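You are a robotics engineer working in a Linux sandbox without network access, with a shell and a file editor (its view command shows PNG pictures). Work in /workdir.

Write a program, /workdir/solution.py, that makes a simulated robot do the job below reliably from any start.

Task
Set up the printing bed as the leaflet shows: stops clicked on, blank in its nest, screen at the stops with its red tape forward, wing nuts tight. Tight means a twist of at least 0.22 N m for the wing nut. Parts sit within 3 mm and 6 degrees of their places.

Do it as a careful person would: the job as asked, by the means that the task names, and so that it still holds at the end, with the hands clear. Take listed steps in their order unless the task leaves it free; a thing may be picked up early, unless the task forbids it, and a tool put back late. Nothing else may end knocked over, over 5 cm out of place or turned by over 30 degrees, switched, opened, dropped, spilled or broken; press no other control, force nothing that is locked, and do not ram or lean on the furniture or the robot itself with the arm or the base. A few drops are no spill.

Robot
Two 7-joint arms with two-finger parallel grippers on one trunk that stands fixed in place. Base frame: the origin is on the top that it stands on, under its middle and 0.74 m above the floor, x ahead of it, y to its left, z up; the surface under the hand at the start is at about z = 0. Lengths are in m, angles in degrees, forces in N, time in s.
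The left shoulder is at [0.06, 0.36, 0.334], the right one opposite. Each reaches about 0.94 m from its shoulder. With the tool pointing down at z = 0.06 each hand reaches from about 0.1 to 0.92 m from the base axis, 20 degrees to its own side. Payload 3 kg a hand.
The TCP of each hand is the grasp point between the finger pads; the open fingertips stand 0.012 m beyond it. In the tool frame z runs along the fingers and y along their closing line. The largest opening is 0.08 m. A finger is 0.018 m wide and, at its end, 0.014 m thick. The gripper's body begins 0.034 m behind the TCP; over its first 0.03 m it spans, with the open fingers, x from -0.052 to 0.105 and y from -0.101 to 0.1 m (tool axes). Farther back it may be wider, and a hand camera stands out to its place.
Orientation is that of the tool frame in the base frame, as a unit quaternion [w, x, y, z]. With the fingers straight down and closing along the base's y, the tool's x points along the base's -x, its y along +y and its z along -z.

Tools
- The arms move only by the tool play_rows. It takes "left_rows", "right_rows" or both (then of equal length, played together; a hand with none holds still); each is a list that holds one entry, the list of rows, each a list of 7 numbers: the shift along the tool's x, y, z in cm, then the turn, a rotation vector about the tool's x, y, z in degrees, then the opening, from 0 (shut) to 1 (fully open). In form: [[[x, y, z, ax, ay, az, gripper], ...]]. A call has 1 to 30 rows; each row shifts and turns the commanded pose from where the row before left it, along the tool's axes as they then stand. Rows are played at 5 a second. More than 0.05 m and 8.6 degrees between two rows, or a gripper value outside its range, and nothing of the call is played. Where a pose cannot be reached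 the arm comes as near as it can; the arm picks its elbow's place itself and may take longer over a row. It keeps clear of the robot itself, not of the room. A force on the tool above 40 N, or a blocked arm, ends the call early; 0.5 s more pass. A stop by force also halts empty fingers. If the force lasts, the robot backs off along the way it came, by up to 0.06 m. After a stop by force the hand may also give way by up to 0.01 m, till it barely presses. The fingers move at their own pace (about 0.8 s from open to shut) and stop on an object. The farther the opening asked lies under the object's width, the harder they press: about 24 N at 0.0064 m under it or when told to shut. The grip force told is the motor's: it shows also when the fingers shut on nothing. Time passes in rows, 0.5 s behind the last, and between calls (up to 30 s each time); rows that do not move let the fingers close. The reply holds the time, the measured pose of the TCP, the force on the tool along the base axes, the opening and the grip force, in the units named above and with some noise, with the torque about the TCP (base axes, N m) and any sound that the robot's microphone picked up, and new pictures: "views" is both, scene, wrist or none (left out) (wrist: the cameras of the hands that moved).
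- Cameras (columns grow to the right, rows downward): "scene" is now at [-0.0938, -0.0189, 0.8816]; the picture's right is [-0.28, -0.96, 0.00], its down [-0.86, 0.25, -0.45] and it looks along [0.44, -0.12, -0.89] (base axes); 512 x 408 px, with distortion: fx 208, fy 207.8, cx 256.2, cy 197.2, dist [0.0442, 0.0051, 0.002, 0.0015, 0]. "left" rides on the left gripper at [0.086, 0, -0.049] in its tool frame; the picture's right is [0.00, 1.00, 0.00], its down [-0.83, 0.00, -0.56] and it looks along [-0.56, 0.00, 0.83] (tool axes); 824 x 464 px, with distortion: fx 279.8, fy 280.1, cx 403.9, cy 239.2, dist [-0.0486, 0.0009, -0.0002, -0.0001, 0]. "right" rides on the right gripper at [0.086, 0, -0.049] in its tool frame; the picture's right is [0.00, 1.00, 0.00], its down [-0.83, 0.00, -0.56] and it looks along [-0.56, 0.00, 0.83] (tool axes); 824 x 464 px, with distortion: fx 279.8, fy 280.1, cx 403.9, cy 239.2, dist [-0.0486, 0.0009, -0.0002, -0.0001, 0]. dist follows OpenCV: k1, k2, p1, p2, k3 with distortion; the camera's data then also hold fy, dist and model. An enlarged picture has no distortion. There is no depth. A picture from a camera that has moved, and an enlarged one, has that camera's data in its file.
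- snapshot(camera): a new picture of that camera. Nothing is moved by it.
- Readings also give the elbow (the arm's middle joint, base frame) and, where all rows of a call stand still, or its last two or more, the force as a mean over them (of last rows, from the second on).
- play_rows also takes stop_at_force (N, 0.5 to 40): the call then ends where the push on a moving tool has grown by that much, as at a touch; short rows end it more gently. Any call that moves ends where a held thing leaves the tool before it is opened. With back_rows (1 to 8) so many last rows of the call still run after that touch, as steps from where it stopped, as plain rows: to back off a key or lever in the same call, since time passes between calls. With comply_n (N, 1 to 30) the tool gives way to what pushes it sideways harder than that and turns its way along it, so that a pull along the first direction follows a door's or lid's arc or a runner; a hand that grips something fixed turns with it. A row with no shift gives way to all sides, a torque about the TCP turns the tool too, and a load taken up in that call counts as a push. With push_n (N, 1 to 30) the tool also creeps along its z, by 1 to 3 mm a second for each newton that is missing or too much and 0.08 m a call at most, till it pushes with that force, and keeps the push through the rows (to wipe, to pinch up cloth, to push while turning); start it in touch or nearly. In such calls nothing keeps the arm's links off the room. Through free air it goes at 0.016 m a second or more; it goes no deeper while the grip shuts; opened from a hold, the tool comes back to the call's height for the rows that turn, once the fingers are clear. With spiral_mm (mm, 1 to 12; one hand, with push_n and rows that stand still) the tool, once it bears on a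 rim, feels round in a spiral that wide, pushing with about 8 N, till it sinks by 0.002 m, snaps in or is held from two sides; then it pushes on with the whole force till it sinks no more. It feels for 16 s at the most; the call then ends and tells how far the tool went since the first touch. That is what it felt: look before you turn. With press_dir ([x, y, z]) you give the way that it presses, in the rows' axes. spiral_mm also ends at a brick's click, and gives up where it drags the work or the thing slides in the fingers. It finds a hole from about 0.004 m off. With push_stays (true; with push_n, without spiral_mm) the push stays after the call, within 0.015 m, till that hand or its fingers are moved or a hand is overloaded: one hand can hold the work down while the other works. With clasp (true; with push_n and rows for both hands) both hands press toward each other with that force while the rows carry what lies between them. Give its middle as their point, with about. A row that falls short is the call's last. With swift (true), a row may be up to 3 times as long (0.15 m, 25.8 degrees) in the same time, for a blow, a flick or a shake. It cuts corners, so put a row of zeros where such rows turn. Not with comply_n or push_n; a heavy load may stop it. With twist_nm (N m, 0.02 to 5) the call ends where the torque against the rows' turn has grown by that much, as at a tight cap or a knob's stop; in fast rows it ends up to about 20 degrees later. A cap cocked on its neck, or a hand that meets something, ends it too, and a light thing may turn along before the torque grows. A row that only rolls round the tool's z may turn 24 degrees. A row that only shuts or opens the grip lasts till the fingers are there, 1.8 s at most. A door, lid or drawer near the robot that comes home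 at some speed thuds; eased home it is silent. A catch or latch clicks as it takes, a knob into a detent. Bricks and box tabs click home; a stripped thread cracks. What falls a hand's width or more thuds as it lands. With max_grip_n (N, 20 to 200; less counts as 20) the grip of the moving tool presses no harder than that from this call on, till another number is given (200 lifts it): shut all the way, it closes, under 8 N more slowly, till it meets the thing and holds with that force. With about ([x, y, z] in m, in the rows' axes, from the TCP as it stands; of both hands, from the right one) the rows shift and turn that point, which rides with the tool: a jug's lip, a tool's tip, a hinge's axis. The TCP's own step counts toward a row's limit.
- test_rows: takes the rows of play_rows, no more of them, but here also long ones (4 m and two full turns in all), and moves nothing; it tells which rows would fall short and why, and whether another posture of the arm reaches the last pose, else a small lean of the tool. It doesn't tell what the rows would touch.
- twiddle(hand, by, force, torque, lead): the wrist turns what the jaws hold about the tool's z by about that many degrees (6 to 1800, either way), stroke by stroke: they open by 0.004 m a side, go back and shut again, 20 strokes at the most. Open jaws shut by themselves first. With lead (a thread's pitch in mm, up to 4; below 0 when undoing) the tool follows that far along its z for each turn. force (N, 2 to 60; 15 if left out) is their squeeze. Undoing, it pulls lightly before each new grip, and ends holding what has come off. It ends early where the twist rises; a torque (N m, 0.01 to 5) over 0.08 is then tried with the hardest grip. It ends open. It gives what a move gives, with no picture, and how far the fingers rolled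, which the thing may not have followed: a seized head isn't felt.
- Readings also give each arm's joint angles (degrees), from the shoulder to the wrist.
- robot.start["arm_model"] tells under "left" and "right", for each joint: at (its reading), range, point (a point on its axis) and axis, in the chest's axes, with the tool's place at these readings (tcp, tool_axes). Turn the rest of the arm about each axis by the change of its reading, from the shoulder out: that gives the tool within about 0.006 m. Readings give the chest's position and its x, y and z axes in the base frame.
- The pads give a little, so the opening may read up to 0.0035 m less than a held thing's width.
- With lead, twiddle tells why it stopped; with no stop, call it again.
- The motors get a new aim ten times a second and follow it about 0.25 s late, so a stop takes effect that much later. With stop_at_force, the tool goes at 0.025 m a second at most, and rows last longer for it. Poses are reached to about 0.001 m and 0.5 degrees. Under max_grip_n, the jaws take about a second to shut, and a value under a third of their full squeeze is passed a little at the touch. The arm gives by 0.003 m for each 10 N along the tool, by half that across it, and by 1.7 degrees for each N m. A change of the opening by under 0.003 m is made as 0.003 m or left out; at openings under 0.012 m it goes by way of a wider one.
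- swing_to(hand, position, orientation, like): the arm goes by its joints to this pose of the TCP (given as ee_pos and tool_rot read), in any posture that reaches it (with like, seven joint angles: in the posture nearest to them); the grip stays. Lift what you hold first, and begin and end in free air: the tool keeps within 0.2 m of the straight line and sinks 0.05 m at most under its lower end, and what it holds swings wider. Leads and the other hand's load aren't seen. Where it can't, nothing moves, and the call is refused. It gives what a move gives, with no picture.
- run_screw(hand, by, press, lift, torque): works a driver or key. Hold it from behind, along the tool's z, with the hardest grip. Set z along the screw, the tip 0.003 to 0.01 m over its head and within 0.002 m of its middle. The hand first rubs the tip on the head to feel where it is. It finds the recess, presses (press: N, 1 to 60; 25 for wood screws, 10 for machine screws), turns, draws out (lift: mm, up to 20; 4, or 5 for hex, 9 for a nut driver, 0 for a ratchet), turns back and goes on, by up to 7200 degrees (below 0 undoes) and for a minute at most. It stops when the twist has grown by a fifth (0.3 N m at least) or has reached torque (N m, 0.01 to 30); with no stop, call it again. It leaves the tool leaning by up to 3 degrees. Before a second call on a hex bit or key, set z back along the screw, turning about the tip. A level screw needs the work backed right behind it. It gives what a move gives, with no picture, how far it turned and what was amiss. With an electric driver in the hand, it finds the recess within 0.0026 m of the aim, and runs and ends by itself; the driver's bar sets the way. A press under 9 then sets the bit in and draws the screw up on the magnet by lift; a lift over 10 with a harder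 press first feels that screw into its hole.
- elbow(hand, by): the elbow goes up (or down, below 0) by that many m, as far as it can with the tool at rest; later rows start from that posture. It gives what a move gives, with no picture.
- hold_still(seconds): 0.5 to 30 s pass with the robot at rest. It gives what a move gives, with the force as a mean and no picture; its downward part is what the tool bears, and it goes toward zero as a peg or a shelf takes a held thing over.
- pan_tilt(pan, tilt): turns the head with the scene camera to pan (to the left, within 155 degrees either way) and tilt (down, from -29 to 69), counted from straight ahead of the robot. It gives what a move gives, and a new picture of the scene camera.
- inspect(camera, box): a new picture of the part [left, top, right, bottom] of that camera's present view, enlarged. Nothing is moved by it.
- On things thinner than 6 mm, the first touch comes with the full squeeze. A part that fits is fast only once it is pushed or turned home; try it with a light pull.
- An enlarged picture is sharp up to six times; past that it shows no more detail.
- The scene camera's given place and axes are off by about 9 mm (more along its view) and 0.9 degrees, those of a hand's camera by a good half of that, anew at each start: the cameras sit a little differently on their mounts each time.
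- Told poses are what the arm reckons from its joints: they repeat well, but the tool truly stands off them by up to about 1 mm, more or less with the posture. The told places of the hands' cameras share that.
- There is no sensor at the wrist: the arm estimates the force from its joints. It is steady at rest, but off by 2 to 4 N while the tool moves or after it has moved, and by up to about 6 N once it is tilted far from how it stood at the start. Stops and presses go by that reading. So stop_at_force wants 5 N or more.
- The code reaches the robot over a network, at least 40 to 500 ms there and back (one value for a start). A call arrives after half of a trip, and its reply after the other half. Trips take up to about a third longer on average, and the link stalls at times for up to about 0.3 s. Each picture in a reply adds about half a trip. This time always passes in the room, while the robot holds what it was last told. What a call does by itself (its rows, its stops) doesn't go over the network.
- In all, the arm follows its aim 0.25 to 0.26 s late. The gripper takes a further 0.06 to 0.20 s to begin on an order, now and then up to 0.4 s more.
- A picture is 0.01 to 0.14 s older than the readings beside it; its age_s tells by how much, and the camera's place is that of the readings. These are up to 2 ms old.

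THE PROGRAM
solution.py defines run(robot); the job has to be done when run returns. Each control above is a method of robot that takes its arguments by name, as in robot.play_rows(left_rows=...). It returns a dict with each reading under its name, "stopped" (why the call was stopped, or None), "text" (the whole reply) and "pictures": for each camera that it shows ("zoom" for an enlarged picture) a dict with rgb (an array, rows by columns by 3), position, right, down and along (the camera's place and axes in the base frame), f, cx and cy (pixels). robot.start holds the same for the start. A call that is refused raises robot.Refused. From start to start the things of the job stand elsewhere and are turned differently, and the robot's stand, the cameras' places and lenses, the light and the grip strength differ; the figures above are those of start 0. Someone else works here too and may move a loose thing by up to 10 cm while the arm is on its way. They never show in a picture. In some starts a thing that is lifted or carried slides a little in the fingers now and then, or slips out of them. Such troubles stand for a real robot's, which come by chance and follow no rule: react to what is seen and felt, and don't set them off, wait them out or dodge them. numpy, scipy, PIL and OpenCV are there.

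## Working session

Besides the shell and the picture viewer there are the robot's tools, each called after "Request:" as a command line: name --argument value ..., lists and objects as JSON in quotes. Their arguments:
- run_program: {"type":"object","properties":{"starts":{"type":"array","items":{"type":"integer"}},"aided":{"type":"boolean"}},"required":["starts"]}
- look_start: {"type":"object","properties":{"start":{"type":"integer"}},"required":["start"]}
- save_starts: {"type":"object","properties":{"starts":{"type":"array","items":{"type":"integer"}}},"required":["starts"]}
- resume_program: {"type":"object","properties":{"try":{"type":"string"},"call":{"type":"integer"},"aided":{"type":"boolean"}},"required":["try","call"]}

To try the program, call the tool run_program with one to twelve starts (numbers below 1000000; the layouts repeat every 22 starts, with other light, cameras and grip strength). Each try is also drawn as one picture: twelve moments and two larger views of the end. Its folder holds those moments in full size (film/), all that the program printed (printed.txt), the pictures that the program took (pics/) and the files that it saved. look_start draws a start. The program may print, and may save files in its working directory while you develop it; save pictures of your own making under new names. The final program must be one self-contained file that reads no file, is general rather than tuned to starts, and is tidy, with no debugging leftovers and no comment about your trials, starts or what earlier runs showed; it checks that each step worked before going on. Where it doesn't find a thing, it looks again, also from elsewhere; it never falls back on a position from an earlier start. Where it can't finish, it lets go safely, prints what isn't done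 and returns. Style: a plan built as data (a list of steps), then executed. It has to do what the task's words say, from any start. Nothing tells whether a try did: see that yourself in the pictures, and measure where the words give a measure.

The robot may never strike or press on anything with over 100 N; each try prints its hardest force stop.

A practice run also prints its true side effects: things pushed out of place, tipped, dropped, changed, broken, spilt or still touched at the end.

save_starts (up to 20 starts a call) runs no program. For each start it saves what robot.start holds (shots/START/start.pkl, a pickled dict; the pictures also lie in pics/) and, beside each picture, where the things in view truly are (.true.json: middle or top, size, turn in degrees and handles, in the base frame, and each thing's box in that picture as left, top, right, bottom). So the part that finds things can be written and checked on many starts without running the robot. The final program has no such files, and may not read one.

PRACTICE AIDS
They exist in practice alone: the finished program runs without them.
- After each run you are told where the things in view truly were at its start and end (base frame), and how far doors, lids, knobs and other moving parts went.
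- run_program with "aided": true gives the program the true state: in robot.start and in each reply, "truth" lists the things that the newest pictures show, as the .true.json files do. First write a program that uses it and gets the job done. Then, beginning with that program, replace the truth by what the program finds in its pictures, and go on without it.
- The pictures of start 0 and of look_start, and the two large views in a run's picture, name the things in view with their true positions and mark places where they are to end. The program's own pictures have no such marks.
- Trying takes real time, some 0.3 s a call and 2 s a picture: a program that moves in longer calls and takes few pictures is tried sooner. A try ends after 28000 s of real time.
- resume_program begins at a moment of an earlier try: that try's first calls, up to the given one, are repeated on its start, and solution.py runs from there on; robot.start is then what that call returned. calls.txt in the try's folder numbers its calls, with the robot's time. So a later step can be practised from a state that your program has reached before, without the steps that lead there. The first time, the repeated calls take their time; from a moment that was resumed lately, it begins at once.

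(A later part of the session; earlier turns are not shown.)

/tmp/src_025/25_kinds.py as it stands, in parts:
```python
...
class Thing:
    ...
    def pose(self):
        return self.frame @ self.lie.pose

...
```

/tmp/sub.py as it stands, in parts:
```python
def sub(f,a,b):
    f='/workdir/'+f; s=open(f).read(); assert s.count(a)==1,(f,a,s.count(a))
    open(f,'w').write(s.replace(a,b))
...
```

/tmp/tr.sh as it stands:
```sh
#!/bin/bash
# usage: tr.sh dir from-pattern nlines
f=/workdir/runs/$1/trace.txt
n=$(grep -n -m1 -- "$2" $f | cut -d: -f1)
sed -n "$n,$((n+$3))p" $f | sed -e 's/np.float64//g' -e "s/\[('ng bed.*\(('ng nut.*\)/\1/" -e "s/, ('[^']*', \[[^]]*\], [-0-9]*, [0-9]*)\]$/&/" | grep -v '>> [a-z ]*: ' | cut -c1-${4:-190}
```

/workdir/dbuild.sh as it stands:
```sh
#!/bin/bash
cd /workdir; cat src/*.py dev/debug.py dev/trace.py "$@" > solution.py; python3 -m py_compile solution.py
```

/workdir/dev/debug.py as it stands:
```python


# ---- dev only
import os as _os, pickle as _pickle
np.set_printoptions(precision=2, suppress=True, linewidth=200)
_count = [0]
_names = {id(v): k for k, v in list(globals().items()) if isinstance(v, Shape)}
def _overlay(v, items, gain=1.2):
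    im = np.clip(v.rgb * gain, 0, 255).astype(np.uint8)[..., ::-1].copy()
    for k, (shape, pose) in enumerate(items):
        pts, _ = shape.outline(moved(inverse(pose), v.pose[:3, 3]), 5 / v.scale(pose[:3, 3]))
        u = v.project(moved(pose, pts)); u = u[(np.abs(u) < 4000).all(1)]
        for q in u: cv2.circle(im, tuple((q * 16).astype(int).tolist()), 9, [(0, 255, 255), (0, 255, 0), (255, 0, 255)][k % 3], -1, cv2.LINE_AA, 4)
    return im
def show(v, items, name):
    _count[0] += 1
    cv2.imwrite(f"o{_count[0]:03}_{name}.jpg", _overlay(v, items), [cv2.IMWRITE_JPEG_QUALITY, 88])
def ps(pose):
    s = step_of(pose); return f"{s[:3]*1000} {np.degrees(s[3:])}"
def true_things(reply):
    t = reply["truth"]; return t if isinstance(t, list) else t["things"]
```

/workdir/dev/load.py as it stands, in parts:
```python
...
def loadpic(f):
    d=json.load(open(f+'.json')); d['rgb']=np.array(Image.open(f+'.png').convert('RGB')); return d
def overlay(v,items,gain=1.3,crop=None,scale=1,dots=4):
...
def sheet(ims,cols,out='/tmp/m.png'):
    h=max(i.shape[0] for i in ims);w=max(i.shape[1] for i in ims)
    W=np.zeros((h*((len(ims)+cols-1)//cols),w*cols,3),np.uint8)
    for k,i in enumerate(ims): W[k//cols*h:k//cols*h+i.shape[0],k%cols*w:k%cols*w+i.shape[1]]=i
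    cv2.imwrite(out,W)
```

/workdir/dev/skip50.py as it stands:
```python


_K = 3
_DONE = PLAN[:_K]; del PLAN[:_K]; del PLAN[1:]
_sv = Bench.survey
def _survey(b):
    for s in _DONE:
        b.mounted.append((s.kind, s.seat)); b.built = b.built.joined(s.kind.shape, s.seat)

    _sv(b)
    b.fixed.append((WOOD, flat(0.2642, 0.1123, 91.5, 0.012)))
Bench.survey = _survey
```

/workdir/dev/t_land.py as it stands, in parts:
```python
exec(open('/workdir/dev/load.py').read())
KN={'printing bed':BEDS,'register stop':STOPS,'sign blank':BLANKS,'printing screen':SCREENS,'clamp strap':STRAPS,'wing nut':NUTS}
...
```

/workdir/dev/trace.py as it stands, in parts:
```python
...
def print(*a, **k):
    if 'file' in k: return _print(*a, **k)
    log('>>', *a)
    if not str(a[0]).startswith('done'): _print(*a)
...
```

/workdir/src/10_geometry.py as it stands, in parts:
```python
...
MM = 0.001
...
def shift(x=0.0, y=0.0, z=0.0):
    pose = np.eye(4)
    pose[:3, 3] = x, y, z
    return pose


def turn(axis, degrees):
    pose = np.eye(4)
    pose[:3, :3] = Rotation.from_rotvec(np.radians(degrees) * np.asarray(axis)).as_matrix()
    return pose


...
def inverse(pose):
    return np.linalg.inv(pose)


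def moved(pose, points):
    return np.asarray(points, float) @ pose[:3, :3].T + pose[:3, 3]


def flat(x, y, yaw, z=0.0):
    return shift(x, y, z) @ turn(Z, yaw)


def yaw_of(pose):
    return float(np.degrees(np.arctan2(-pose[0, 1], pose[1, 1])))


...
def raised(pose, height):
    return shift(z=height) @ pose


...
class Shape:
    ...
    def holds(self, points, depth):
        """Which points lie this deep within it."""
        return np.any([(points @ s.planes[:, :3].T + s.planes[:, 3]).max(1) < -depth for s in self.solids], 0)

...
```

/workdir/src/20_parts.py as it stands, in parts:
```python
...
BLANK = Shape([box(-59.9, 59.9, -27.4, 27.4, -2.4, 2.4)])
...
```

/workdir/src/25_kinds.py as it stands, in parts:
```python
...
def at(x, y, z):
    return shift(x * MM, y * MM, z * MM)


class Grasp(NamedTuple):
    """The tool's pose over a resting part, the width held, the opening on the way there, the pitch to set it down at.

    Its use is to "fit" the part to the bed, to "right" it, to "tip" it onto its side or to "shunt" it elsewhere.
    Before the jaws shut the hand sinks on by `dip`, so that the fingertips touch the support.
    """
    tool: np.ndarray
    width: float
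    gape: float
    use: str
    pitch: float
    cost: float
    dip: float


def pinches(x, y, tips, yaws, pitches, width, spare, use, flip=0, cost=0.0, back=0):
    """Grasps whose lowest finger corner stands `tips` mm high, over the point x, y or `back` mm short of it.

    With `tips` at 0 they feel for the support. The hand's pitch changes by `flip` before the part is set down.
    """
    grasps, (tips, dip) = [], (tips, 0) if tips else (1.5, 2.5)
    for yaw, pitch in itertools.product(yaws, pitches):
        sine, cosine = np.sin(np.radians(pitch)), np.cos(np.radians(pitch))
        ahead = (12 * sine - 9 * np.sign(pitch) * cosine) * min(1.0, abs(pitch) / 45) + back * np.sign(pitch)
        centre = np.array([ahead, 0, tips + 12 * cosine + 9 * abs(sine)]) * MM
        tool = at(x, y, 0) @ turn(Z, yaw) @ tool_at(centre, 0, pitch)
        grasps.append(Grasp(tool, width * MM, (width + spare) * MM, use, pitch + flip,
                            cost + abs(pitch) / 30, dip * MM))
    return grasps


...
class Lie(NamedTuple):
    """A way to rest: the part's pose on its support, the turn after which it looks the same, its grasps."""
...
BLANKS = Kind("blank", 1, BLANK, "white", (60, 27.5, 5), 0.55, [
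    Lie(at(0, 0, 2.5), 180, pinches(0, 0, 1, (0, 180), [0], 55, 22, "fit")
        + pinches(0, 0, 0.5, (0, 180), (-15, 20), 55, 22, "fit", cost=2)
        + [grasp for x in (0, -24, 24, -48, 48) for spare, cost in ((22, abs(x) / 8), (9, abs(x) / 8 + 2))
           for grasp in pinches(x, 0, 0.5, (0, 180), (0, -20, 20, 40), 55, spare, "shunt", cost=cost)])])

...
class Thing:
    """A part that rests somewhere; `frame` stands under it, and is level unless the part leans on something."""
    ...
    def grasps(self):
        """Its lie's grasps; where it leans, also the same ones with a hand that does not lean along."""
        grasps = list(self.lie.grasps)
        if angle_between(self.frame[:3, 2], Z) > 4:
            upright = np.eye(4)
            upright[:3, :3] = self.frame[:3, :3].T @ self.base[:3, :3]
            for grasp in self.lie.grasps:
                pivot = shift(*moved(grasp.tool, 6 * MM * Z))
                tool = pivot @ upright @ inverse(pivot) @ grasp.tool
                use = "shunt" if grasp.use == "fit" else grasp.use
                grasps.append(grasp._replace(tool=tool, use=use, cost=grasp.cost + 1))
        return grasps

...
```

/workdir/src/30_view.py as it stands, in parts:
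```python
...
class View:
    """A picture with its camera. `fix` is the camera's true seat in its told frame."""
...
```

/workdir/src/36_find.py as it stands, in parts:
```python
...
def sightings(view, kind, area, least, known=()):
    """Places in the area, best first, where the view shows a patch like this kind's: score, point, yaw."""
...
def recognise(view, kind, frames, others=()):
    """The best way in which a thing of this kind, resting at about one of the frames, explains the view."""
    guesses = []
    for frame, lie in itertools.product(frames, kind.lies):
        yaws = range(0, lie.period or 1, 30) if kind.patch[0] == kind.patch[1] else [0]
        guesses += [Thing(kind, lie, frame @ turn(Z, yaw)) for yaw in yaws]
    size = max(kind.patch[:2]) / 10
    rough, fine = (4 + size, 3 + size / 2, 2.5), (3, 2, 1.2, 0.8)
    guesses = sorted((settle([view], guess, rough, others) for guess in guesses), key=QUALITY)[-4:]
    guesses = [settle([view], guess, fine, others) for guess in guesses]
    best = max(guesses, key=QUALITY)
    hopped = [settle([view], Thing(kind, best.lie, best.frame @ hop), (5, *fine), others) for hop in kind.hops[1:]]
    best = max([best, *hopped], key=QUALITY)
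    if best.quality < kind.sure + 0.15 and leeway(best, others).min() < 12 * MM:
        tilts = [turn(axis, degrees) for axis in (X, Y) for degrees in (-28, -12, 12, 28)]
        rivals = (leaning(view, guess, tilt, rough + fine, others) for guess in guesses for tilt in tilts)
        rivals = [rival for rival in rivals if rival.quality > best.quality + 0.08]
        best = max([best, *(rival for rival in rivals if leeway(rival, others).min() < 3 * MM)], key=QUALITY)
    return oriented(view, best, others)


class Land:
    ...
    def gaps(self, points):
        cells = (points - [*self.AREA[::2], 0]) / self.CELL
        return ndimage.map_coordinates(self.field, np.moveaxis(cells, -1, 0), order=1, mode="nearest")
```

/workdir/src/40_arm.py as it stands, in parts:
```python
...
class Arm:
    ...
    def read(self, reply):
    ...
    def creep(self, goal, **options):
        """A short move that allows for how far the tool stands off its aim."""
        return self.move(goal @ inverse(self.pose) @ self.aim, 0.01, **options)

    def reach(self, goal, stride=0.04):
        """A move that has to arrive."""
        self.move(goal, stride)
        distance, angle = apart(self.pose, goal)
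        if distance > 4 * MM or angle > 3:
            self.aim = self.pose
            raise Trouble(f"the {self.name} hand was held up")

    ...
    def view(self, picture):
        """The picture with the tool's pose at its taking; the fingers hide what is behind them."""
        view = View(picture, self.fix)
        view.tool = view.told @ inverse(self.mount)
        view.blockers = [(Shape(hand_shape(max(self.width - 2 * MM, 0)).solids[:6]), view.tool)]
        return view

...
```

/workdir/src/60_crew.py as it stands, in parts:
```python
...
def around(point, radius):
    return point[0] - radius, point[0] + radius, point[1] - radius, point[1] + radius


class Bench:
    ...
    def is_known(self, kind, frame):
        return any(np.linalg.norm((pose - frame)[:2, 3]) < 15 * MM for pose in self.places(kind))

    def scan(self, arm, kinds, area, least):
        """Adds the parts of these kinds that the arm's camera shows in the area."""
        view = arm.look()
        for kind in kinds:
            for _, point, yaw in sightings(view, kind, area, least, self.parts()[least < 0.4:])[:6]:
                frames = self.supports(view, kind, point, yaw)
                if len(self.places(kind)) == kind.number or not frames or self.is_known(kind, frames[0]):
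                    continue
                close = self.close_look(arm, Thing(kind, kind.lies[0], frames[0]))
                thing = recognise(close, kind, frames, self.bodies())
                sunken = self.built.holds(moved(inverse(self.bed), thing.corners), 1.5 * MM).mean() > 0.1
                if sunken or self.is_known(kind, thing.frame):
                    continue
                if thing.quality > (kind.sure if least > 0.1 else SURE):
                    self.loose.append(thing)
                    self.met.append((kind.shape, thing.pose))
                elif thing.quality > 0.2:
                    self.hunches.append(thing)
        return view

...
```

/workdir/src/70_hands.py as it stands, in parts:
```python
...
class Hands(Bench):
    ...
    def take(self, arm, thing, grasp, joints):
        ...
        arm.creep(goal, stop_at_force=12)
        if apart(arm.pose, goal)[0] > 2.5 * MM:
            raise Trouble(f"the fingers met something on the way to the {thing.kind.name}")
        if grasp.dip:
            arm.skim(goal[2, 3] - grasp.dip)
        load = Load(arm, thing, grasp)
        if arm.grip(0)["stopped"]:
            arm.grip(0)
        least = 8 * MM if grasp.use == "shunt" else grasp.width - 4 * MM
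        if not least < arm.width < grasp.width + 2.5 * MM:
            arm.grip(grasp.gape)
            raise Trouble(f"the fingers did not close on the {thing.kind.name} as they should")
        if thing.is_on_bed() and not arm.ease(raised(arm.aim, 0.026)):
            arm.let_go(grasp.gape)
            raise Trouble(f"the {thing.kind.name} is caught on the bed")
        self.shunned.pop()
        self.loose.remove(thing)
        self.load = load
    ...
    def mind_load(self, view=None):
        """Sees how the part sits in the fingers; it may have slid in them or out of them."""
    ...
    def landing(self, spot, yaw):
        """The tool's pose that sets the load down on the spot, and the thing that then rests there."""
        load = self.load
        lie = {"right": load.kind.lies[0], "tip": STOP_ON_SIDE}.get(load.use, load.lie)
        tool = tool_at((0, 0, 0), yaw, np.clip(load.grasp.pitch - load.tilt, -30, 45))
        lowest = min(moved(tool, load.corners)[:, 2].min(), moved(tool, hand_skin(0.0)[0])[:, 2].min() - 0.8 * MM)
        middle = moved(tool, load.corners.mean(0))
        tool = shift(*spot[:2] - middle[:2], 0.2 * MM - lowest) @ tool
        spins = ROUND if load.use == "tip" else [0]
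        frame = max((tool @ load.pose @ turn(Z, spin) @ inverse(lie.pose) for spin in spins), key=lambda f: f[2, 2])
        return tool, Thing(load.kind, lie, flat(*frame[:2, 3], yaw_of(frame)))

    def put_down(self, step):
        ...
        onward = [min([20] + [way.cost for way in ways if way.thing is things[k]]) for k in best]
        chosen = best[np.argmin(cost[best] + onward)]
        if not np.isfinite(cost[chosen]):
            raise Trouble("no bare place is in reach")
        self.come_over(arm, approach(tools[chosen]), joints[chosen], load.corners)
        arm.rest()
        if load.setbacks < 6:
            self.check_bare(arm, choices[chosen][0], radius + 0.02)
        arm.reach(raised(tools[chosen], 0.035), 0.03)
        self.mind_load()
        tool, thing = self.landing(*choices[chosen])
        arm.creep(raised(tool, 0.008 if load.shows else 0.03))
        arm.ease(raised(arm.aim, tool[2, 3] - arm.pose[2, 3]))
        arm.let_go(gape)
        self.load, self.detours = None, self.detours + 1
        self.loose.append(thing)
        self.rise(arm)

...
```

```bash
cd /workdir; cat > /tmp/e1.py <<'EOF'
import sys; sys.path.insert(0,'/tmp')
from sub import *
sub('src/25_kinds.py','''    Before the jaws shut the hand sinks on by `dip`, so that the fingertips touch the support.
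''','''    Before the jaws shut the hand sinks on by `dip`, so that the fingertips touch the support.
    With a `roll` the part is set down leaning toward one finger, so that it tips over that way.
''')
sub('src/25_kinds.py','''    dip: float


def pinches(x, y, tips, yaws, pitches, width, spare, use, flip=0, cost=0.0, back=0):''','''    dip: float
    roll: float


def pinches(x, y, tips, yaws, pitches, width, spare, use, flip=0, cost=0.0, back=0, roll=0):''')
sub('src/25_kinds.py','cost + abs(pitch) / 30, dip * MM))','cost + abs(pitch) / 30, dip * MM, roll))')
sub('src/25_kinds.py','''55, spare, "shunt", cost=cost)])])''','''55, spare, "shunt", cost=cost)]),
    Lie(at(0, 0, 27.4) @ turn(X, 90), 180,
        [grasp for x in (0, -30, 30)
         for grasp in pinches(x, 0, 36, (0, 180), (0, -20, 25), 5, 30, "right", cost=abs(x) / 10, roll=25)])])''')
sub('src/25_kinds.py','''        """Its lie's grasps; where it leans, also the same ones with a hand that does not lean along."""''',
'''        """Its lie's grasps; where it leans, also the same ones with an upright hand, low enough for both its sides."""''')
sub('src/25_kinds.py','''                tool = pivot @ upright @ inverse(pivot) @ grasp.tool
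''','''                sag = abs((self.frame @ grasp.tool)[2, 1]) * grasp.width / 2 * (grasp.width > 40 * MM)
                tool = pivot @ upright @ shift(z=-sag) @ inverse(pivot) @ grasp.tool
''')
sub('src/36_find.py','''        yaws = range(0, lie.period or 1, 30) if kind.patch[0] == kind.patch[1] else [0]
        guesses += [Thing(kind, lie, frame @ turn(Z, yaw)) for yaw in yaws]
''','''        sight, height = (frame - view.pose)[:3, 3], moved(lie.pose, kind.shape.corners)[:, 2].max()
        foot = shift(*sight[:2] / sight[2] * max(0, height - 0.03)) @ frame  # a tall thing shows beyond its foot
        yaws = range(0, lie.period or 1, 30) if kind.patch[0] == kind.patch[1] else [0]
        guesses += [Thing(kind, lie, foot @ turn(Z, yaw)) for yaw in yaws]
''')
sub('src/60_crew.py','''    def scan(self, arm, kinds, area, least):''','''    def is_phantom(self, thing):
        """Whether it would lie within the bed or, being white, be a piece of the leaflet."""
        if thing.kind is BLANKS and self.land and self.land.gaps(thing.base[None, :3, 3] + 0.04 * Z)[0] < 0:
            return True
        return self.built.holds(moved(inverse(self.bed), thing.corners), 1.5 * MM).mean() > 0.1

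    def scan(self, arm, kinds, area, least):''')
sub('src/60_crew.py','''                sunken = self.built.holds(moved(inverse(self.bed), thing.corners), 1.5 * MM).mean() > 0.1
                if sunken or self.is_known(kind, thing.frame):''','''                if self.is_phantom(thing) or self.is_known(kind, thing.frame):''')
sub('src/70_hands.py','''        least = 8 * MM if grasp.use == "shunt" else grasp.width - 4 * MM
''','''        least = min(8 * MM if grasp.use == "shunt" else np.inf, grasp.width - 4 * MM)
''')
sub('src/70_hands.py','''np.clip(load.grasp.pitch - load.tilt, -30, 45))
''','''np.clip(load.grasp.pitch - load.tilt, -30, 45)) @ turn(X, load.grasp.roll)
''')
sub('src/70_hands.py','''        arm.reach(raised(tools[chosen], 0.035), 0.03)
        self.mind_load()
        tool, thing = self.landing(*choices[chosen])
        arm.creep(raised(tool, 0.008 if load.shows else 0.03))
''','''        overhang = np.clip(1.5 * radius, 0.035, 0.1)  # how far it may hang down if it does not show in the fingers
        arm.reach(raised(tools[chosen], 0.035 if load.shows else overhang), 0.03)
        self.mind_load()
        tool, thing = self.landing(*choices[chosen])
        arm.creep(raised(tool, 0.008 if load.shows else overhang))
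''')
EOF
python3 /tmp/e1.py; awk 'length>120' src/*.py
cat > /tmp/t1.py <<'EOF'
exec(open('/workdir/dev/load.py').read())
import glob
P='/workdir/runs/039_start66/pics/'
ims=[]
for n in ('305_zoom','326_zoom','343_zoom','352_zoom','353_zoom','354_zoom','320_zoom'):
    v=View(loadpic(P+n))
    t0=time.time()
    best=None
    # point where the centre of the picture meets z=5mm
    eye=v.pose[:3,3]; d=v.pose[:3,:3]@np.r_[(v.size/2-v.centre)/v.focal,1]; p=eye+d*(0.005-eye[2])/d[2]
    ss=sightings(v,BLANKS,around(p,0.15),0.0)
    if not ss: print(n,'none'); continue
    _,pt,yaw=ss[0]
    fr=[]
    for level in (0,12):
        x,y,_=eye+(pt-eye)*(eye[2]-(level+5)*MM)/(eye[2]-pt[2]); fr.append(flat(x,y,yaw,level*MM))
    r=recognise(v,BLANKS,fr)
    print(n,round(ss[0][0],2),pt,yaw,'->',BLANKS.lies.index(r.lie) if 0 else [l is r.lie for l in BLANKS.lies],r.frame[:3,3],round(yaw_of(r.frame),1),round(r.quality,2),round(time.time()-t0,1))
    ims.append(overlay(v,[(BLANK,r.pose)],1.0)[::2,::2])
sheet(ims,4)
EOF
sed -i 's/around(p,0.15)/(p[0]-.15,p[0]+.15,p[1]-.15,p[1]+.15)/' /tmp/t1.py; python3 /tmp/t1.py
```

```text
305_zoom 0.94 [0.438 0.338 0.005] 0.0 -> [False, True] [0.429 0.311 0.   ] 0.9 0.63 0.4
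326_zoom 0.94 [0.438 0.337 0.005] 0.0 -> [False, True] [0.429 0.311 0.   ] 0.8 0.62 0.4
343_zoom 0.94 [0.437 0.338 0.005] 0.0 -> [False, True] [0.429 0.31  0.   ] 0.8 0.62 0.4
352_zoom 0.89 [0.439 0.342 0.005] 0.0 -> [False, True] [0.431 0.322 0.   ] 0.0 0.74 0.4
353_zoom 0.86 [0.434 0.343 0.005] 0.0 -> [False, True] [0.431 0.322 0.   ] 0.0 0.83 0.3
354_zoom 0.3 [ 0.018 -0.297  0.005] 37.5 -> [True, False] [ 0.014 -0.308  0.012] 46.9 0.35 0.2
320_zoom 0.41 [0.547 0.097 0.005] 120.0 -> [True, False] [0.54  0.105 0.012] 122.9 0.31 0.3
```

View /tmp/m.png

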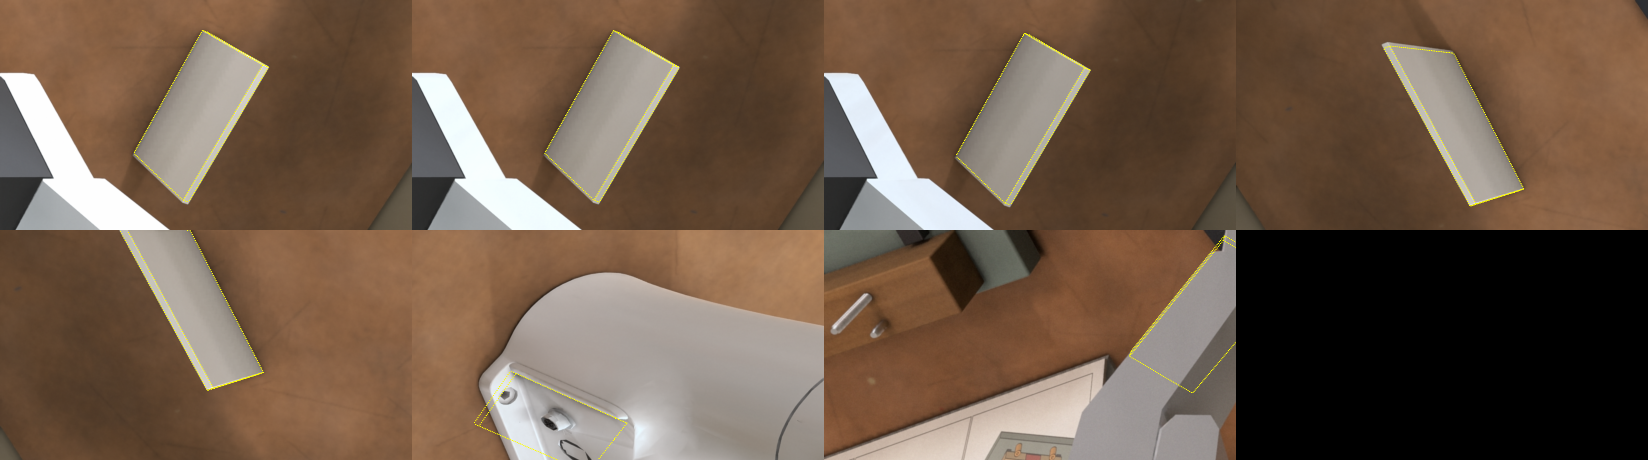

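```bash
cd /workdir; sed -n 252,264p runs/039_start66/calls.txt; sed -i 's/flat(0.2642, 0.1123, 91.5, 0.012)/flat(0.2477, 0.1378, 117.5, 0.012)/' dev/skip50.py; ./dbuild.sh dev/skip50.py dev/resume.py; python3 -c "import solution"
```

```text
252 428.3 s snapshot
253 429.9 s play_rows
254 431.6 s hold_still
255 433.4 s play_rows
256 434.9 s play_rows
257 435.1 s snapshot
258 438.6 s swing_to
259 441.4 s swing_to
260 444.1 s swing_to
261 445.4 s hold_still
262 445.6 s snapshot
263 449.4 s swing_to
264 450.6 s hold_still
```

Request:
resume_program --try "039_start66" --call 260 --aided true

```text
start 66: the program ran to its end; ended at 663 s after 132 calls; force stops 1, the hardest at 40 N; side effects: none; picture: runs/040_start66/film.png
truly, at the start (base frame, m): printing bed middle [0.355, -0.13, 0.037], turned -90.0 degrees; sign blank middle [0.248, 0.138, 0.015], turned -63.0 degrees; printing screen middle [0.423, -0.454, 0.01], turned -95.0 degrees; clamp strap middle [0.163, -0.073, 0.005], turned -144.0 degrees; clamp strap middle [0.477, 0.141, 0.005], turned -77.0 degrees; register stop middle [0.221, 0.015, 0.01], turned -12.0 degrees; register stop middle [0.355, 0.099, 0.01], turned 99.0 degrees; register stop middle [0.482, 0.203, 0.01], turned -82.0 degrees; wing nut middle [0.202, -0.206, 0.008], turned -52.0 degrees; wing nut middle [0.298, -0.373, 0.008], turned 17.0 degrees; printing leaflet middle [0.655, -0.19, 0.133], turned -88.0 degrees; reflective tape roll middle [0.62, -0.55, 0.013], turned -180.0 degrees; reflective tape roll middle [0.7, -0.48, 0.013], turned -180.0 degrees; reflective tape roll middle [0.72, -0.6, 0.013], turned -180.0 degrees; reflective tape roll middle [0.61, -0.67, 0.013], turned -180.0 degrees
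truly, at the end (base frame, m): printing bed middle [0.355, -0.13, 0.037], turned -90.0 degrees; sign blank middle [0.343, -0.13, 0.024], turned 90.0 degrees; printing screen middle [0.423, -0.454, 0.01], turned -95.0 degrees; clamp strap middle [0.163, -0.073, 0.005], turned -144.0 degrees; clamp strap middle [0.477, 0.141, 0.005], turned -77.0 degrees; register stop middle [0.268, -0.19, 0.031], turned -11.0 degrees; register stop middle [0.268, -0.07, 0.031], turned 115.0 degrees; register stop middle [0.343, -0.025, 0.031], turned -51.0 degrees; wing nut middle [0.202, -0.206, 0.008], turned -52.0 degrees; wing nut middle [0.298, -0.373, 0.008], turned 17.0 degrees
blank: the right hand has lost its hold
END real 700
```

```bash
cd /workdir; /tmp/tr.sh 040_start66 'ROOM' 60 230; for s in 68 74; do grep -n -B8 -A6 'force on the tool passed' runs/039_start$s/trace.txt | cut -c1-200; echo; done
```

```text
[ 548.5 #53] ROOM (343.2,-129.7,0.0 y-89.9) [('ng bed', [355, -130, 37], -90, 0)]
[ 548.5 #53]  ways blank/1(429.9,310.7,-0.0 y-0.0) q0.76 18 {'rright': (2.3), 'lright': (3.6)}
[ 548.5 #53] TAKE right blank/1(429.9,310.7,-0.0 y-0.0) q0.76 right tool (429.9,310.7,48.0 y-0.0 p0)
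[ 556.6 #54]  swing right True (576.7,-131.9,354.4 y-10.6 p-8) [ 23   9   2 102  -2  80  36] off plan 6.0
[ 559.5 #55]  swing right True (429.9,310.7,188.0 y-0.0 p0) [60 50  1 65 -1 66 61] off plan 1.0
[ 561.2 #58]   recognise blank/1(429.5,310.1,-0.0 y-0.2) q0.86 
[ 561.2 #58]   located blank/1(429.5,310.1,-0.0 y-0.2) q0.86 [(' blank', [429, 310, 28], 0, 90)]
[ 564.1 #60]   located blank/1(429.3,310.2,-0.0 y-0.1) q0.89 [(' blank', [429, 310, 28], 0, 90)]
[ 569.1 #63]   shut 4.4 (429.5,310.4,47.8 y-0.1 p-0) F [0.8 0.  2.3]
[ 570.9 #65]   held q0.76 w4.4 [-0.55  0.25  0.85] [-0.17  0.46  0.46] tilt 0.5
[ 570.9 #65] PUT DOWN
[ 579.0 #66]  swing right True (359.5,243.7,185.5 y-0.2 p0) [ 63  47   5  67 -13  90  70] off plan 0.0
[ 583.1 #71]   held q0.74 w4.4 [ 0.05  0.06 -0.28] [ 0.02 -0.09 -0.04] tilt 0.4
[ 594.3 #80]  put blank/0(360.0,222.5,0.0 y-0.1) q0.00 [(' blank', [360, 224, 3], 0, 0)]
[ 594.3 #80]  ways blank/0(360.0,222.5,0.0 y-0.1) q0.00 86 {'rfit': (3.6), 'rshunt': (11.5), 'lfit': (6.0), 'lshunt': (13.3)}
[ 594.3 #80] TAKE right blank/0(360.0,222.5,0.0 y-0.1) q0.00 fit tool (360.0,222.5,13.0 y-0.1 p0)
[ 599.3 #81]  swing right True (360.0,222.5,153.0 y-0.1 p0) [ 60  31   3 103  -2  46  64] off plan 1.0
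[ 601.1 #84]   recognise blank/0(359.6,224.7,0.1 y0.4) q0.86 
[ 601.1 #84]   located blank/0(359.6,224.7,0.0 y0.4) q0.86 [(' blank', [360, 224, 3], 0, 0)]
[ 604.6 #86]   located blank/0(359.2,224.5,0.0 y0.4) q0.94 [(' blank', [360, 224, 3], 0, 0)]
[ 609.6 #89]   shut 53.7 (359.6,225.0,13.1 y0.2 p0) F [0.5 2.  3. ]
[ 611.1 #90]   stopped play_rows stopped in row 4 (right hand): the held thing left the tool; the commanded pose is now the measured one
[ 611.1 #90] TROUBLE the right hand has lost its hold ('ng nut', [298, -373, 8], 17, 90)]
[ 616.1 #95]   recognise blank/0(358.7,228.8,0.0 y1.4) q0.86 
[ 616.1 #95] RETRIEVED False blank/0(358.7,228.8,0.0 y1.4) q0.86 [(' blank', [359, 228, 3], 2, 0)]
[ 616.1 #95]  ways blank/0(358.7,228.8,0.0 y1.4) q0.86 86 {'rfit': (3.6), 'rshunt': (11.5), 'lfit': (6.1), 'lshunt': (13.5)}
[ 616.1 #95] TAKE right blank/0(358.7,228.8,0.0 y1.4) q0.86 fit tool (358.7,228.8,13.0 y1.4 p0)
[ 622.2 #96]  swing right True (358.7,228.8,153.0 y1.4 p0) [ 60  32   4 101  -2  47  63] off plan 2.0
[ 623.5 #99]   recognise blank/0(358.6,228.6,0.1 y1.4) q0.86 
[ 623.5 #99]   located blank/0(358.6,228.6,0.0 y1.5) q0.86 [(' blank', [359, 228, 3], 2, 0)]
[ 625.8 #101]   located blank/0(358.6,228.7,0.0 y1.4) q0.96 [(' blank', [359, 228, 3], 2, 0)]
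[ 631.4 #104]   shut 53.7 (358.1,228.2,12.9 y1.0 p0) F [0.9 1.  2. ]
[ 633.1 #106]   held q0.86 w53.7 [ 0.09 -0.21  0.29] [ 0.03  0.29 -0.05] tilt 0.2
[ 633.1 #106] PLACE blank
[ 636.1 #107]  swing right True (471.2,-9.9,323.3 y35.5 p13) [ 89  -7 -43 129 -34  50  29] off plan 3.0
[ 638.2 #108]  swing right True (343.1,-129.7,142.2 y89.8 p0) [112 -41 -84 158 -61  48  -8] off plan 3.0
[ 639.6 #111]   held q0.90 w53.7 [ 0.13  0.05 -0.09] [-0.09 -0.05  0.01] tilt 0.1
[ 639.6 #112]   bed q0.74 b0.57 (342.8,-129.8,-0.3 y-90.1) [ 0.11 -0.43 -0.26] [-0.07  0.12 -0.17]
[ 642.2 #115]   held q0.96 w53.7 [-0.01 -0.   -0.01] [-0.03 -0.   -0.01] tilt 0.1
[ 642.2 #115]   bed q0.65 b0.69 (342.4,-130.1,-0.2 y-90.1) [ 0.24 -0.33 -0.2 ] [ 0.27  0.15 -0.03]
[ 645.0 #118]   held q0.96 w53.7 [-0.  0.  0.] [ 0.01 -0.    0.01] tilt 0.1
[ 645.0 #118]   bed q0.63 b0.70 (342.8,-130.2,0.1 y-90.0) [0.08 0.4  0.08] [0.36 0.   0.06]
[ 650.3 #122]   lower True [ 0.09 -0.08 -0.43] [-0.19 -0.12  0.28] F [0.3 1.4 4.5] [ 140  -40 -119  152  -83   35    6]
[ 653.9 #127]   bed q0.69 b0.92 (342.5,-129.9,-0.1 y-90.1) [-0.27 -0.34 -0.13] [ 0.12  0.17 -0.07]
[ 653.9 #127]   confirm q0.87 [-0.21 -0.02  0.23] [ 0.05  0.06 -0.36] rivals [0.54, 0.58, 0.55, 0.51, 0.22, 0.41, 0.27, 0.22] mark  [(' blank', [343, -130, 24], 90, 0)]
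[ 660.4 #129]  swing right True (464.6,-354.6,421.4 y30.9 p-9) [ 48 -31 -34 129 -26  86  -7] off plan 3.0
[ 662.8 #130]  swing right True (380.0,-359.9,600.0 y-0.0 p-20) [ -3 -23   2 100   1 123  -1] off plan 0.0
[ 662.8 #130] >> END real 700
275-[ 746.6 #581]   turn 182 True True 149 idle 0.12 F [1.1 0.5 1.1] [(0.42, 14.1), (0.12, 13.8), (0.38, 13.4), (0.31, 13.3), (0.58, 13.4), (0.2, 13.4), (0.37, 13.4), (0.59, 13.6), (0.66, 13.8)]
276-[ 748.1 #582] >> done: first wing nut
277-[ 748.1 #582]  ways wing nut/1(184.2,-354.4,0.0 y-95.6) q0.59 87 {'rshunt': np.float64(25.4), 'lshunt': np.float64(22.2)}
278-[ 748.1 #582] TAKE left wing nut/1(184.2,-354.4,0.0 y-95.6) q0.59 shunt tool (188.1,-353.8,16.0 y9.4 p-52)
279-[ 756.8 #584]  swing left True (217.8,-348.8,156.0 y9.4 p-52) [52 56 22 70 33 74 62] off plan 1.0
280-[ 758.1 #587]   recognise wing nut/1(183.1,-354.6,0.0 y-96.5) q0.64 
281-[ 758.1 #587]   located wing nut/1(183.1,-354.6,0.0 y-96.5) q0.66 [('ng nut', [264, -25, 68], -149, 0), ('ng nut', [183, -356, 8], -7, 90)]
282-[ 762.2 #589]   located wing nut/1(182.3,-354.6,0.0 y-96.8) q0.76 [('ng nut', [264, -25, 68], -149, 0), ('ng nut', [183, -356, 8], -7, 90)]
283:[ 768.8 #594]   stopped play_rows stopped in row 1 (left hand): the force on the tool passed its limit at 40 N (the readings are from after the stop); the commanded
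284-[ 768.8 #594]   shut 15.0 (186.9,-353.4,17.0 y8.4 p-52) F [ 1.  -1.   3.5]
285-[ 770.0 #595]   shut 11.7 (186.5,-353.3,17.4 y8.4 p-52) F [ 1.  -0.3  4.6]
286-[ 771.6 #597]   held q0.23 w11.7 [0. 0. 0.] [-0.  0.  0.] tilt -0.1
287-[ 771.6 #597] PUT DOWN
288-[ 779.2 #598]  swing left True (485.5,242.4,155.8 y30.0 p-45) [  2  19   4 122  24  79  22] off plan 0.0
289-[ 783.0 #603]   held q0.12 w11.7 [0. 0. 0.] [-0.  0.  0.] tilt -0.1

119-[ 258.0 #179]   held q0.86 w53.6 [ 0.37  0.65 -0.3 ] [-0.68 -0.4   0.19] tilt -0.3
120-[ 258.0 #179] PLACE blank
121-[ 260.7 #180]  swing right True (384.7,-9.1,271.3 y125.4 p-13) [ 80 -12 -29 143 -34  43 -49] off plan 4.0
122-[ 263.0 #181]  swing right True (304.7,-105.7,140.7 y-169.1 p-0) [ 116  -38  -82  160  -60   44 -103] off plan 2.0
123-[ 264.2 #184]   held q0.67 w53.6 [0.06 0.05 0.09] [0.27 0.02 0.02] tilt -0.3
124-[ 264.2 #185]   bed q0.72 b0.65 (305.0,-105.4,-0.1 y-169.6) [-0.23  0.4  -0.09] [ 0.09  0.02 -0.48]
125-[ 266.5 #188]   held q0.64 w53.6 [0.06 0.02 0.1 ] [-0.15  0.1  -0.07] tilt -0.2
126-[ 266.5 #188]   bed q0.68 b0.72 (305.1,-105.5,0.1 y-169.5) [-0.07  0.1   0.09] [ 0.15 -0.22  0.1 ]
127:[ 273.2 #193]   stopped play_rows stopped in row 1 (right hand): the force on the tool passed its limit at 40 N (the readings are from after the stop); the commande
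128-[ 273.2 #193]   ease blocked [-0.83  0.57 -0.66] [-0.24  0.11 -0.01] F [-0.6 -1.3 -1.2]
129-[ 273.2 #193]   lower True [-0.56  0.6  -0.82] [-0.1   0.25 -0.05] F [-0.6 -1.3 -1.2] [ 148  -38 -120  154  -82   32  -88]
130-[ 276.4 #198]   bed q0.76 b0.87 (305.0,-105.6,0.1 y-169.6) [0.13 0.1  0.06] [ 0.32 -0.27 -0.04]
131-[ 276.4 #198]   confirm q0.91 [ 0.64  0.   -0.24] [-0.17 -0.14 -0.13] rivals [0.57, 0.63, 0.65, 0.59, 0.19, 0.21, 0.21, 0.23] mark  [(' blank', [305, -105, 24], 11, 0)]
132-[ 276.4 #198] >> done: blank
133-[ 276.4 #198]  ways screen/0(453.7,-449.8,0.0 y-63.3) q0.70 32 {'rfit': np.float64(7.5), 'rshunt': np.float64(7.0)}
```

```bash
cd /workdir; grep -n -B10 -A12 'TROUBLE the wing nut does not show' runs/039_start67/trace.txt | cut -c1-200; echo; grep -n -B6 -A3 'TROUBLE.*\(held up\|fall short\)' runs/039_start75/trace.txt | cut -c1-220
```

```text
327-[ 818.6 #647]   held q0.39 w13.8 [-0.19  0.02  0.08] [ 0.06  0.05 -0.22] tilt -2.3
328-[ 818.6 #648]   bed q0.59 b0.99 (342.4,-131.2,0.2 y-89.8) [-0.2  -1.57  0.17] [ 0.15 -0.08 -0.12]
329-[ 821.0 #651]   held q0.38 w13.8 [ 0.75  0.02 -0.4 ] [0.32 0.46 0.13] tilt -1.8
330-[ 821.0 #651]   bed q0.46 b0.98 (341.9,-131.3,-0.1 y-89.7) [ 0.13 -0.5  -0.05] [ 0.28 -0.21  0.09]
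331-[ 823.3 #654]   held q0.38 w13.8 [-0.45 -0.03  0.27] [-0.13 -0.32 -0.  ] tilt -2.1
332-[ 823.3 #654]   bed q0.46 b0.98 (341.8,-131.3,-0.1 y-89.6) [-0.03 -0.04 -0.12] [ 0.29 -0.21  0.06]
333-[ 831.1 #662]   ease blocked [ 0.56  0.68 -3.24] [-0.29  0.15  0.16] F [0.7 3.1 5.7]
334-[ 831.1 #662]   lower True [ 0.71  0.53 -2.78] [-0.09  0.1   0.03] F [0.7 3.1 5.7] [  57   38    0  102   -3   39 -147]
335-[ 840.3 #666]  swing left True (420.3,-191.4,225.0 y-30.0 p0) [ 57  25  -1 100   0  55  26] off plan 1.0
336-[ 841.4 #669]   bed q0.57 b0.97 (341.1,-131.4,-0.3 y-89.8) [ 0.09 -0.71 -0.28] [ 0.12  0.16 -0.14]
337:[ 843.1 #671] TROUBLE the wing nut does not show on its stud [('ng bed', [355, -130, 37], -90, 0), (' blank', [343, -130, 24], -90, 0), ('screen', [343, -132, 38], -90, 0), (' strap', [421, -70, 5
338-[ 843.1 #671] >> second wing nut: the wing nut does not show on its stud
339-[ 847.6 #673]  swing left True (380.0,360.1,600.0 y-0.0 p-20) [ -2 -23   2 100   1 123  -1] off plan 0.0
340-[ 849.6 #674]  swing right True (350.0,-131.4,380.0 y20.0 p-22) [ 33 -19   2 129   6  91  14] off plan 1.0
341-[ 850.7 #677]   recognise wing nut/3(473.5,-292.6,-0.0 y-56.5) q0.73 
342-[ 850.7 #677]  ways wing nut/3(473.5,-292.6,-0.0 y-56.5) q0.73 87 {'rright': np.float64(4.9), 'rshunt': np.float64(12.0), 'lshunt': np.float64(12.2)}
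343-[ 850.7 #677] TAKE right wing nut/3(473.5,-292.6,-0.0 y-56.5) q0.73 right tool (475.0,-294.9,16.5 y-56.5 p-38)
344-[ 855.2 #678]  swing right True (487.2,-313.3,156.5 y-56.5 p-38) [ -8  10   3 134  32  65  30] off plan 2.0
345-[ 856.5 #681]   recognise wing nut/3(472.4,-293.2,-0.0 y-57.3) q0.50 
346-[ 856.5 #681]   located wing nut/3(472.5,-293.1,-0.0 y-57.3) q0.54 [('ng nut', [421, -70, 68], 108, 0), ('ng nut', [473, -293, 7], -147, 90)]
347-[ 859.6 #683]   located wing nut/3(472.2,-292.6,-0.0 y-56.6) q0.64 [('ng nut', [421, -70, 68], 108, 0), ('ng nut', [473, -293, 7], -147, 90)]
348-[ 866.0 #688]   shut 34.2 (473.8,-294.3,15.2 y-56.4 p-38) F [ 0.9 -5.4 -1.3]
349-[ 867.6 #690]   held q0.69 w34.2 [-0.09  0.05  0.29] [-0.99 -0.22  0.67] tilt -0.1

222-[ 494.6 #345]  swing left False (189.9,-265.4,154.4 y-134.9 p3) [ 51  30  27 109 -13  42 -36] off plan 20.0
223-[ 496.4 #347] REFUSED swing_to it found no way there; nothing moved
224-[ 496.4 #347]  swing left False (186.4,-265.7,153.5 y-148.7 p0) [ 45  33  35 108 -22  46 -44] off plan 28.0
225-[ 499.5 #351]   recognise wing nut/1(182.1,-267.4,0.0 y29.5) q0.53 
226-[ 499.5 #351]   located wing nut/1(182.3,-267.3,0.0 y29.6) q0.56 [('ng nut', [184, -267, 8], 120, 90), ('ng nut', [123, -252, 8], -106, 90)]
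227-[ 504.0 #352]    left hand out of reach, approached as far as the arm can: row 3 (row 3: the arm would meet the robot's body; short by 0.025 m and 0.0 degrees)
228:[ 504.0 #352] TROUBLE the left hand was held up [('ng bed', [401, -149, 37], 173, 0), (' blank', [402, -137, 24], 174, 0), ('screen', [401, -137, 38], 173, 0), (' strap', [333, -208, 53], 174, 0), (' strap', [453, -2
229-[ 504.0 #352] >> first wing nut: the left hand was held up
230-[ 504.0 #352]  ways wing nut/1(124.0,-251.1,0.0 y161.9) q0.54 87 {'rshunt': np.float64(29.2), 'lshunt': np.float64(20.8)}
231-[ 504.0 #352]  ways wing nut/1(182.3,-267.3,0.0 y29.6) q0.56 87 {'lshunt': np.float64(15.7)}
--
370-[1013.7 #670]   turn 202 True True 89 idle -0.13 F [ 4.7 -4.5 -0.9] [(-0.2, 13.8), (-0.27, 13.5), (-0.24, 13.5), (-0.06, 13.5), (-0.17, 13.5), (0.0, 13.5), (-0.04, 13.5), (0.37, 13.5), (0.34, 13.8)]
371-[1015.7 #671] >> done: first wing nut
372-[1015.7 #671]  ways wing nut/1(124.0,-251.1,0.0 y161.9) q0.54 87 {'rshunt': np.float64(24.7), 'lshunt': np.float64(20.8)}
373-[1015.7 #671] TAKE left wing nut/1(124.0,-251.1,0.0 y161.9) q0.54 shunt tool (123.3,-252.2,16.4 y-123.1 p29)
374-[1020.5 #673]  swing left True (132.5,-238.0,156.4 y-123.1 p29) [ 32  29  48 130   3  10 -53] off plan 1.0
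375-[1020.5 #674]   test left hand would fall short: row 1, 2 (row 1: the arm would meet the robot's body; short by 0.02 m and 0.0 degrees; no clear posture reaches the last pose from here; it does with the tool turned b
376:[1020.5 #674] TROUBLE the left hand would fall short [('ng bed', [401, -149, 37], 173, 0), (' blank', [401, -137, 24], 173, 0), ('screen', [400, -137, 38], 173, 0), (' strap', [333, -208, 53], 173, 0), (' strap', [45
377-[1020.5 #674] >> second wing nut: the left hand would fall short
378-[1020.5 #674]  ways wing nut/1(124.0,-251.1,0.0 y161.9) q0.54 87 {'rshunt': np.float64(24.7), 'lshunt': np.float64(21.6)}
379-[1020.5 #674] TAKE left wing nut/1(124.0,-251.1,0.0 y161.9) q0.54 shunt tool (126.2,-247.8,16.0 y56.9 p-52)
```

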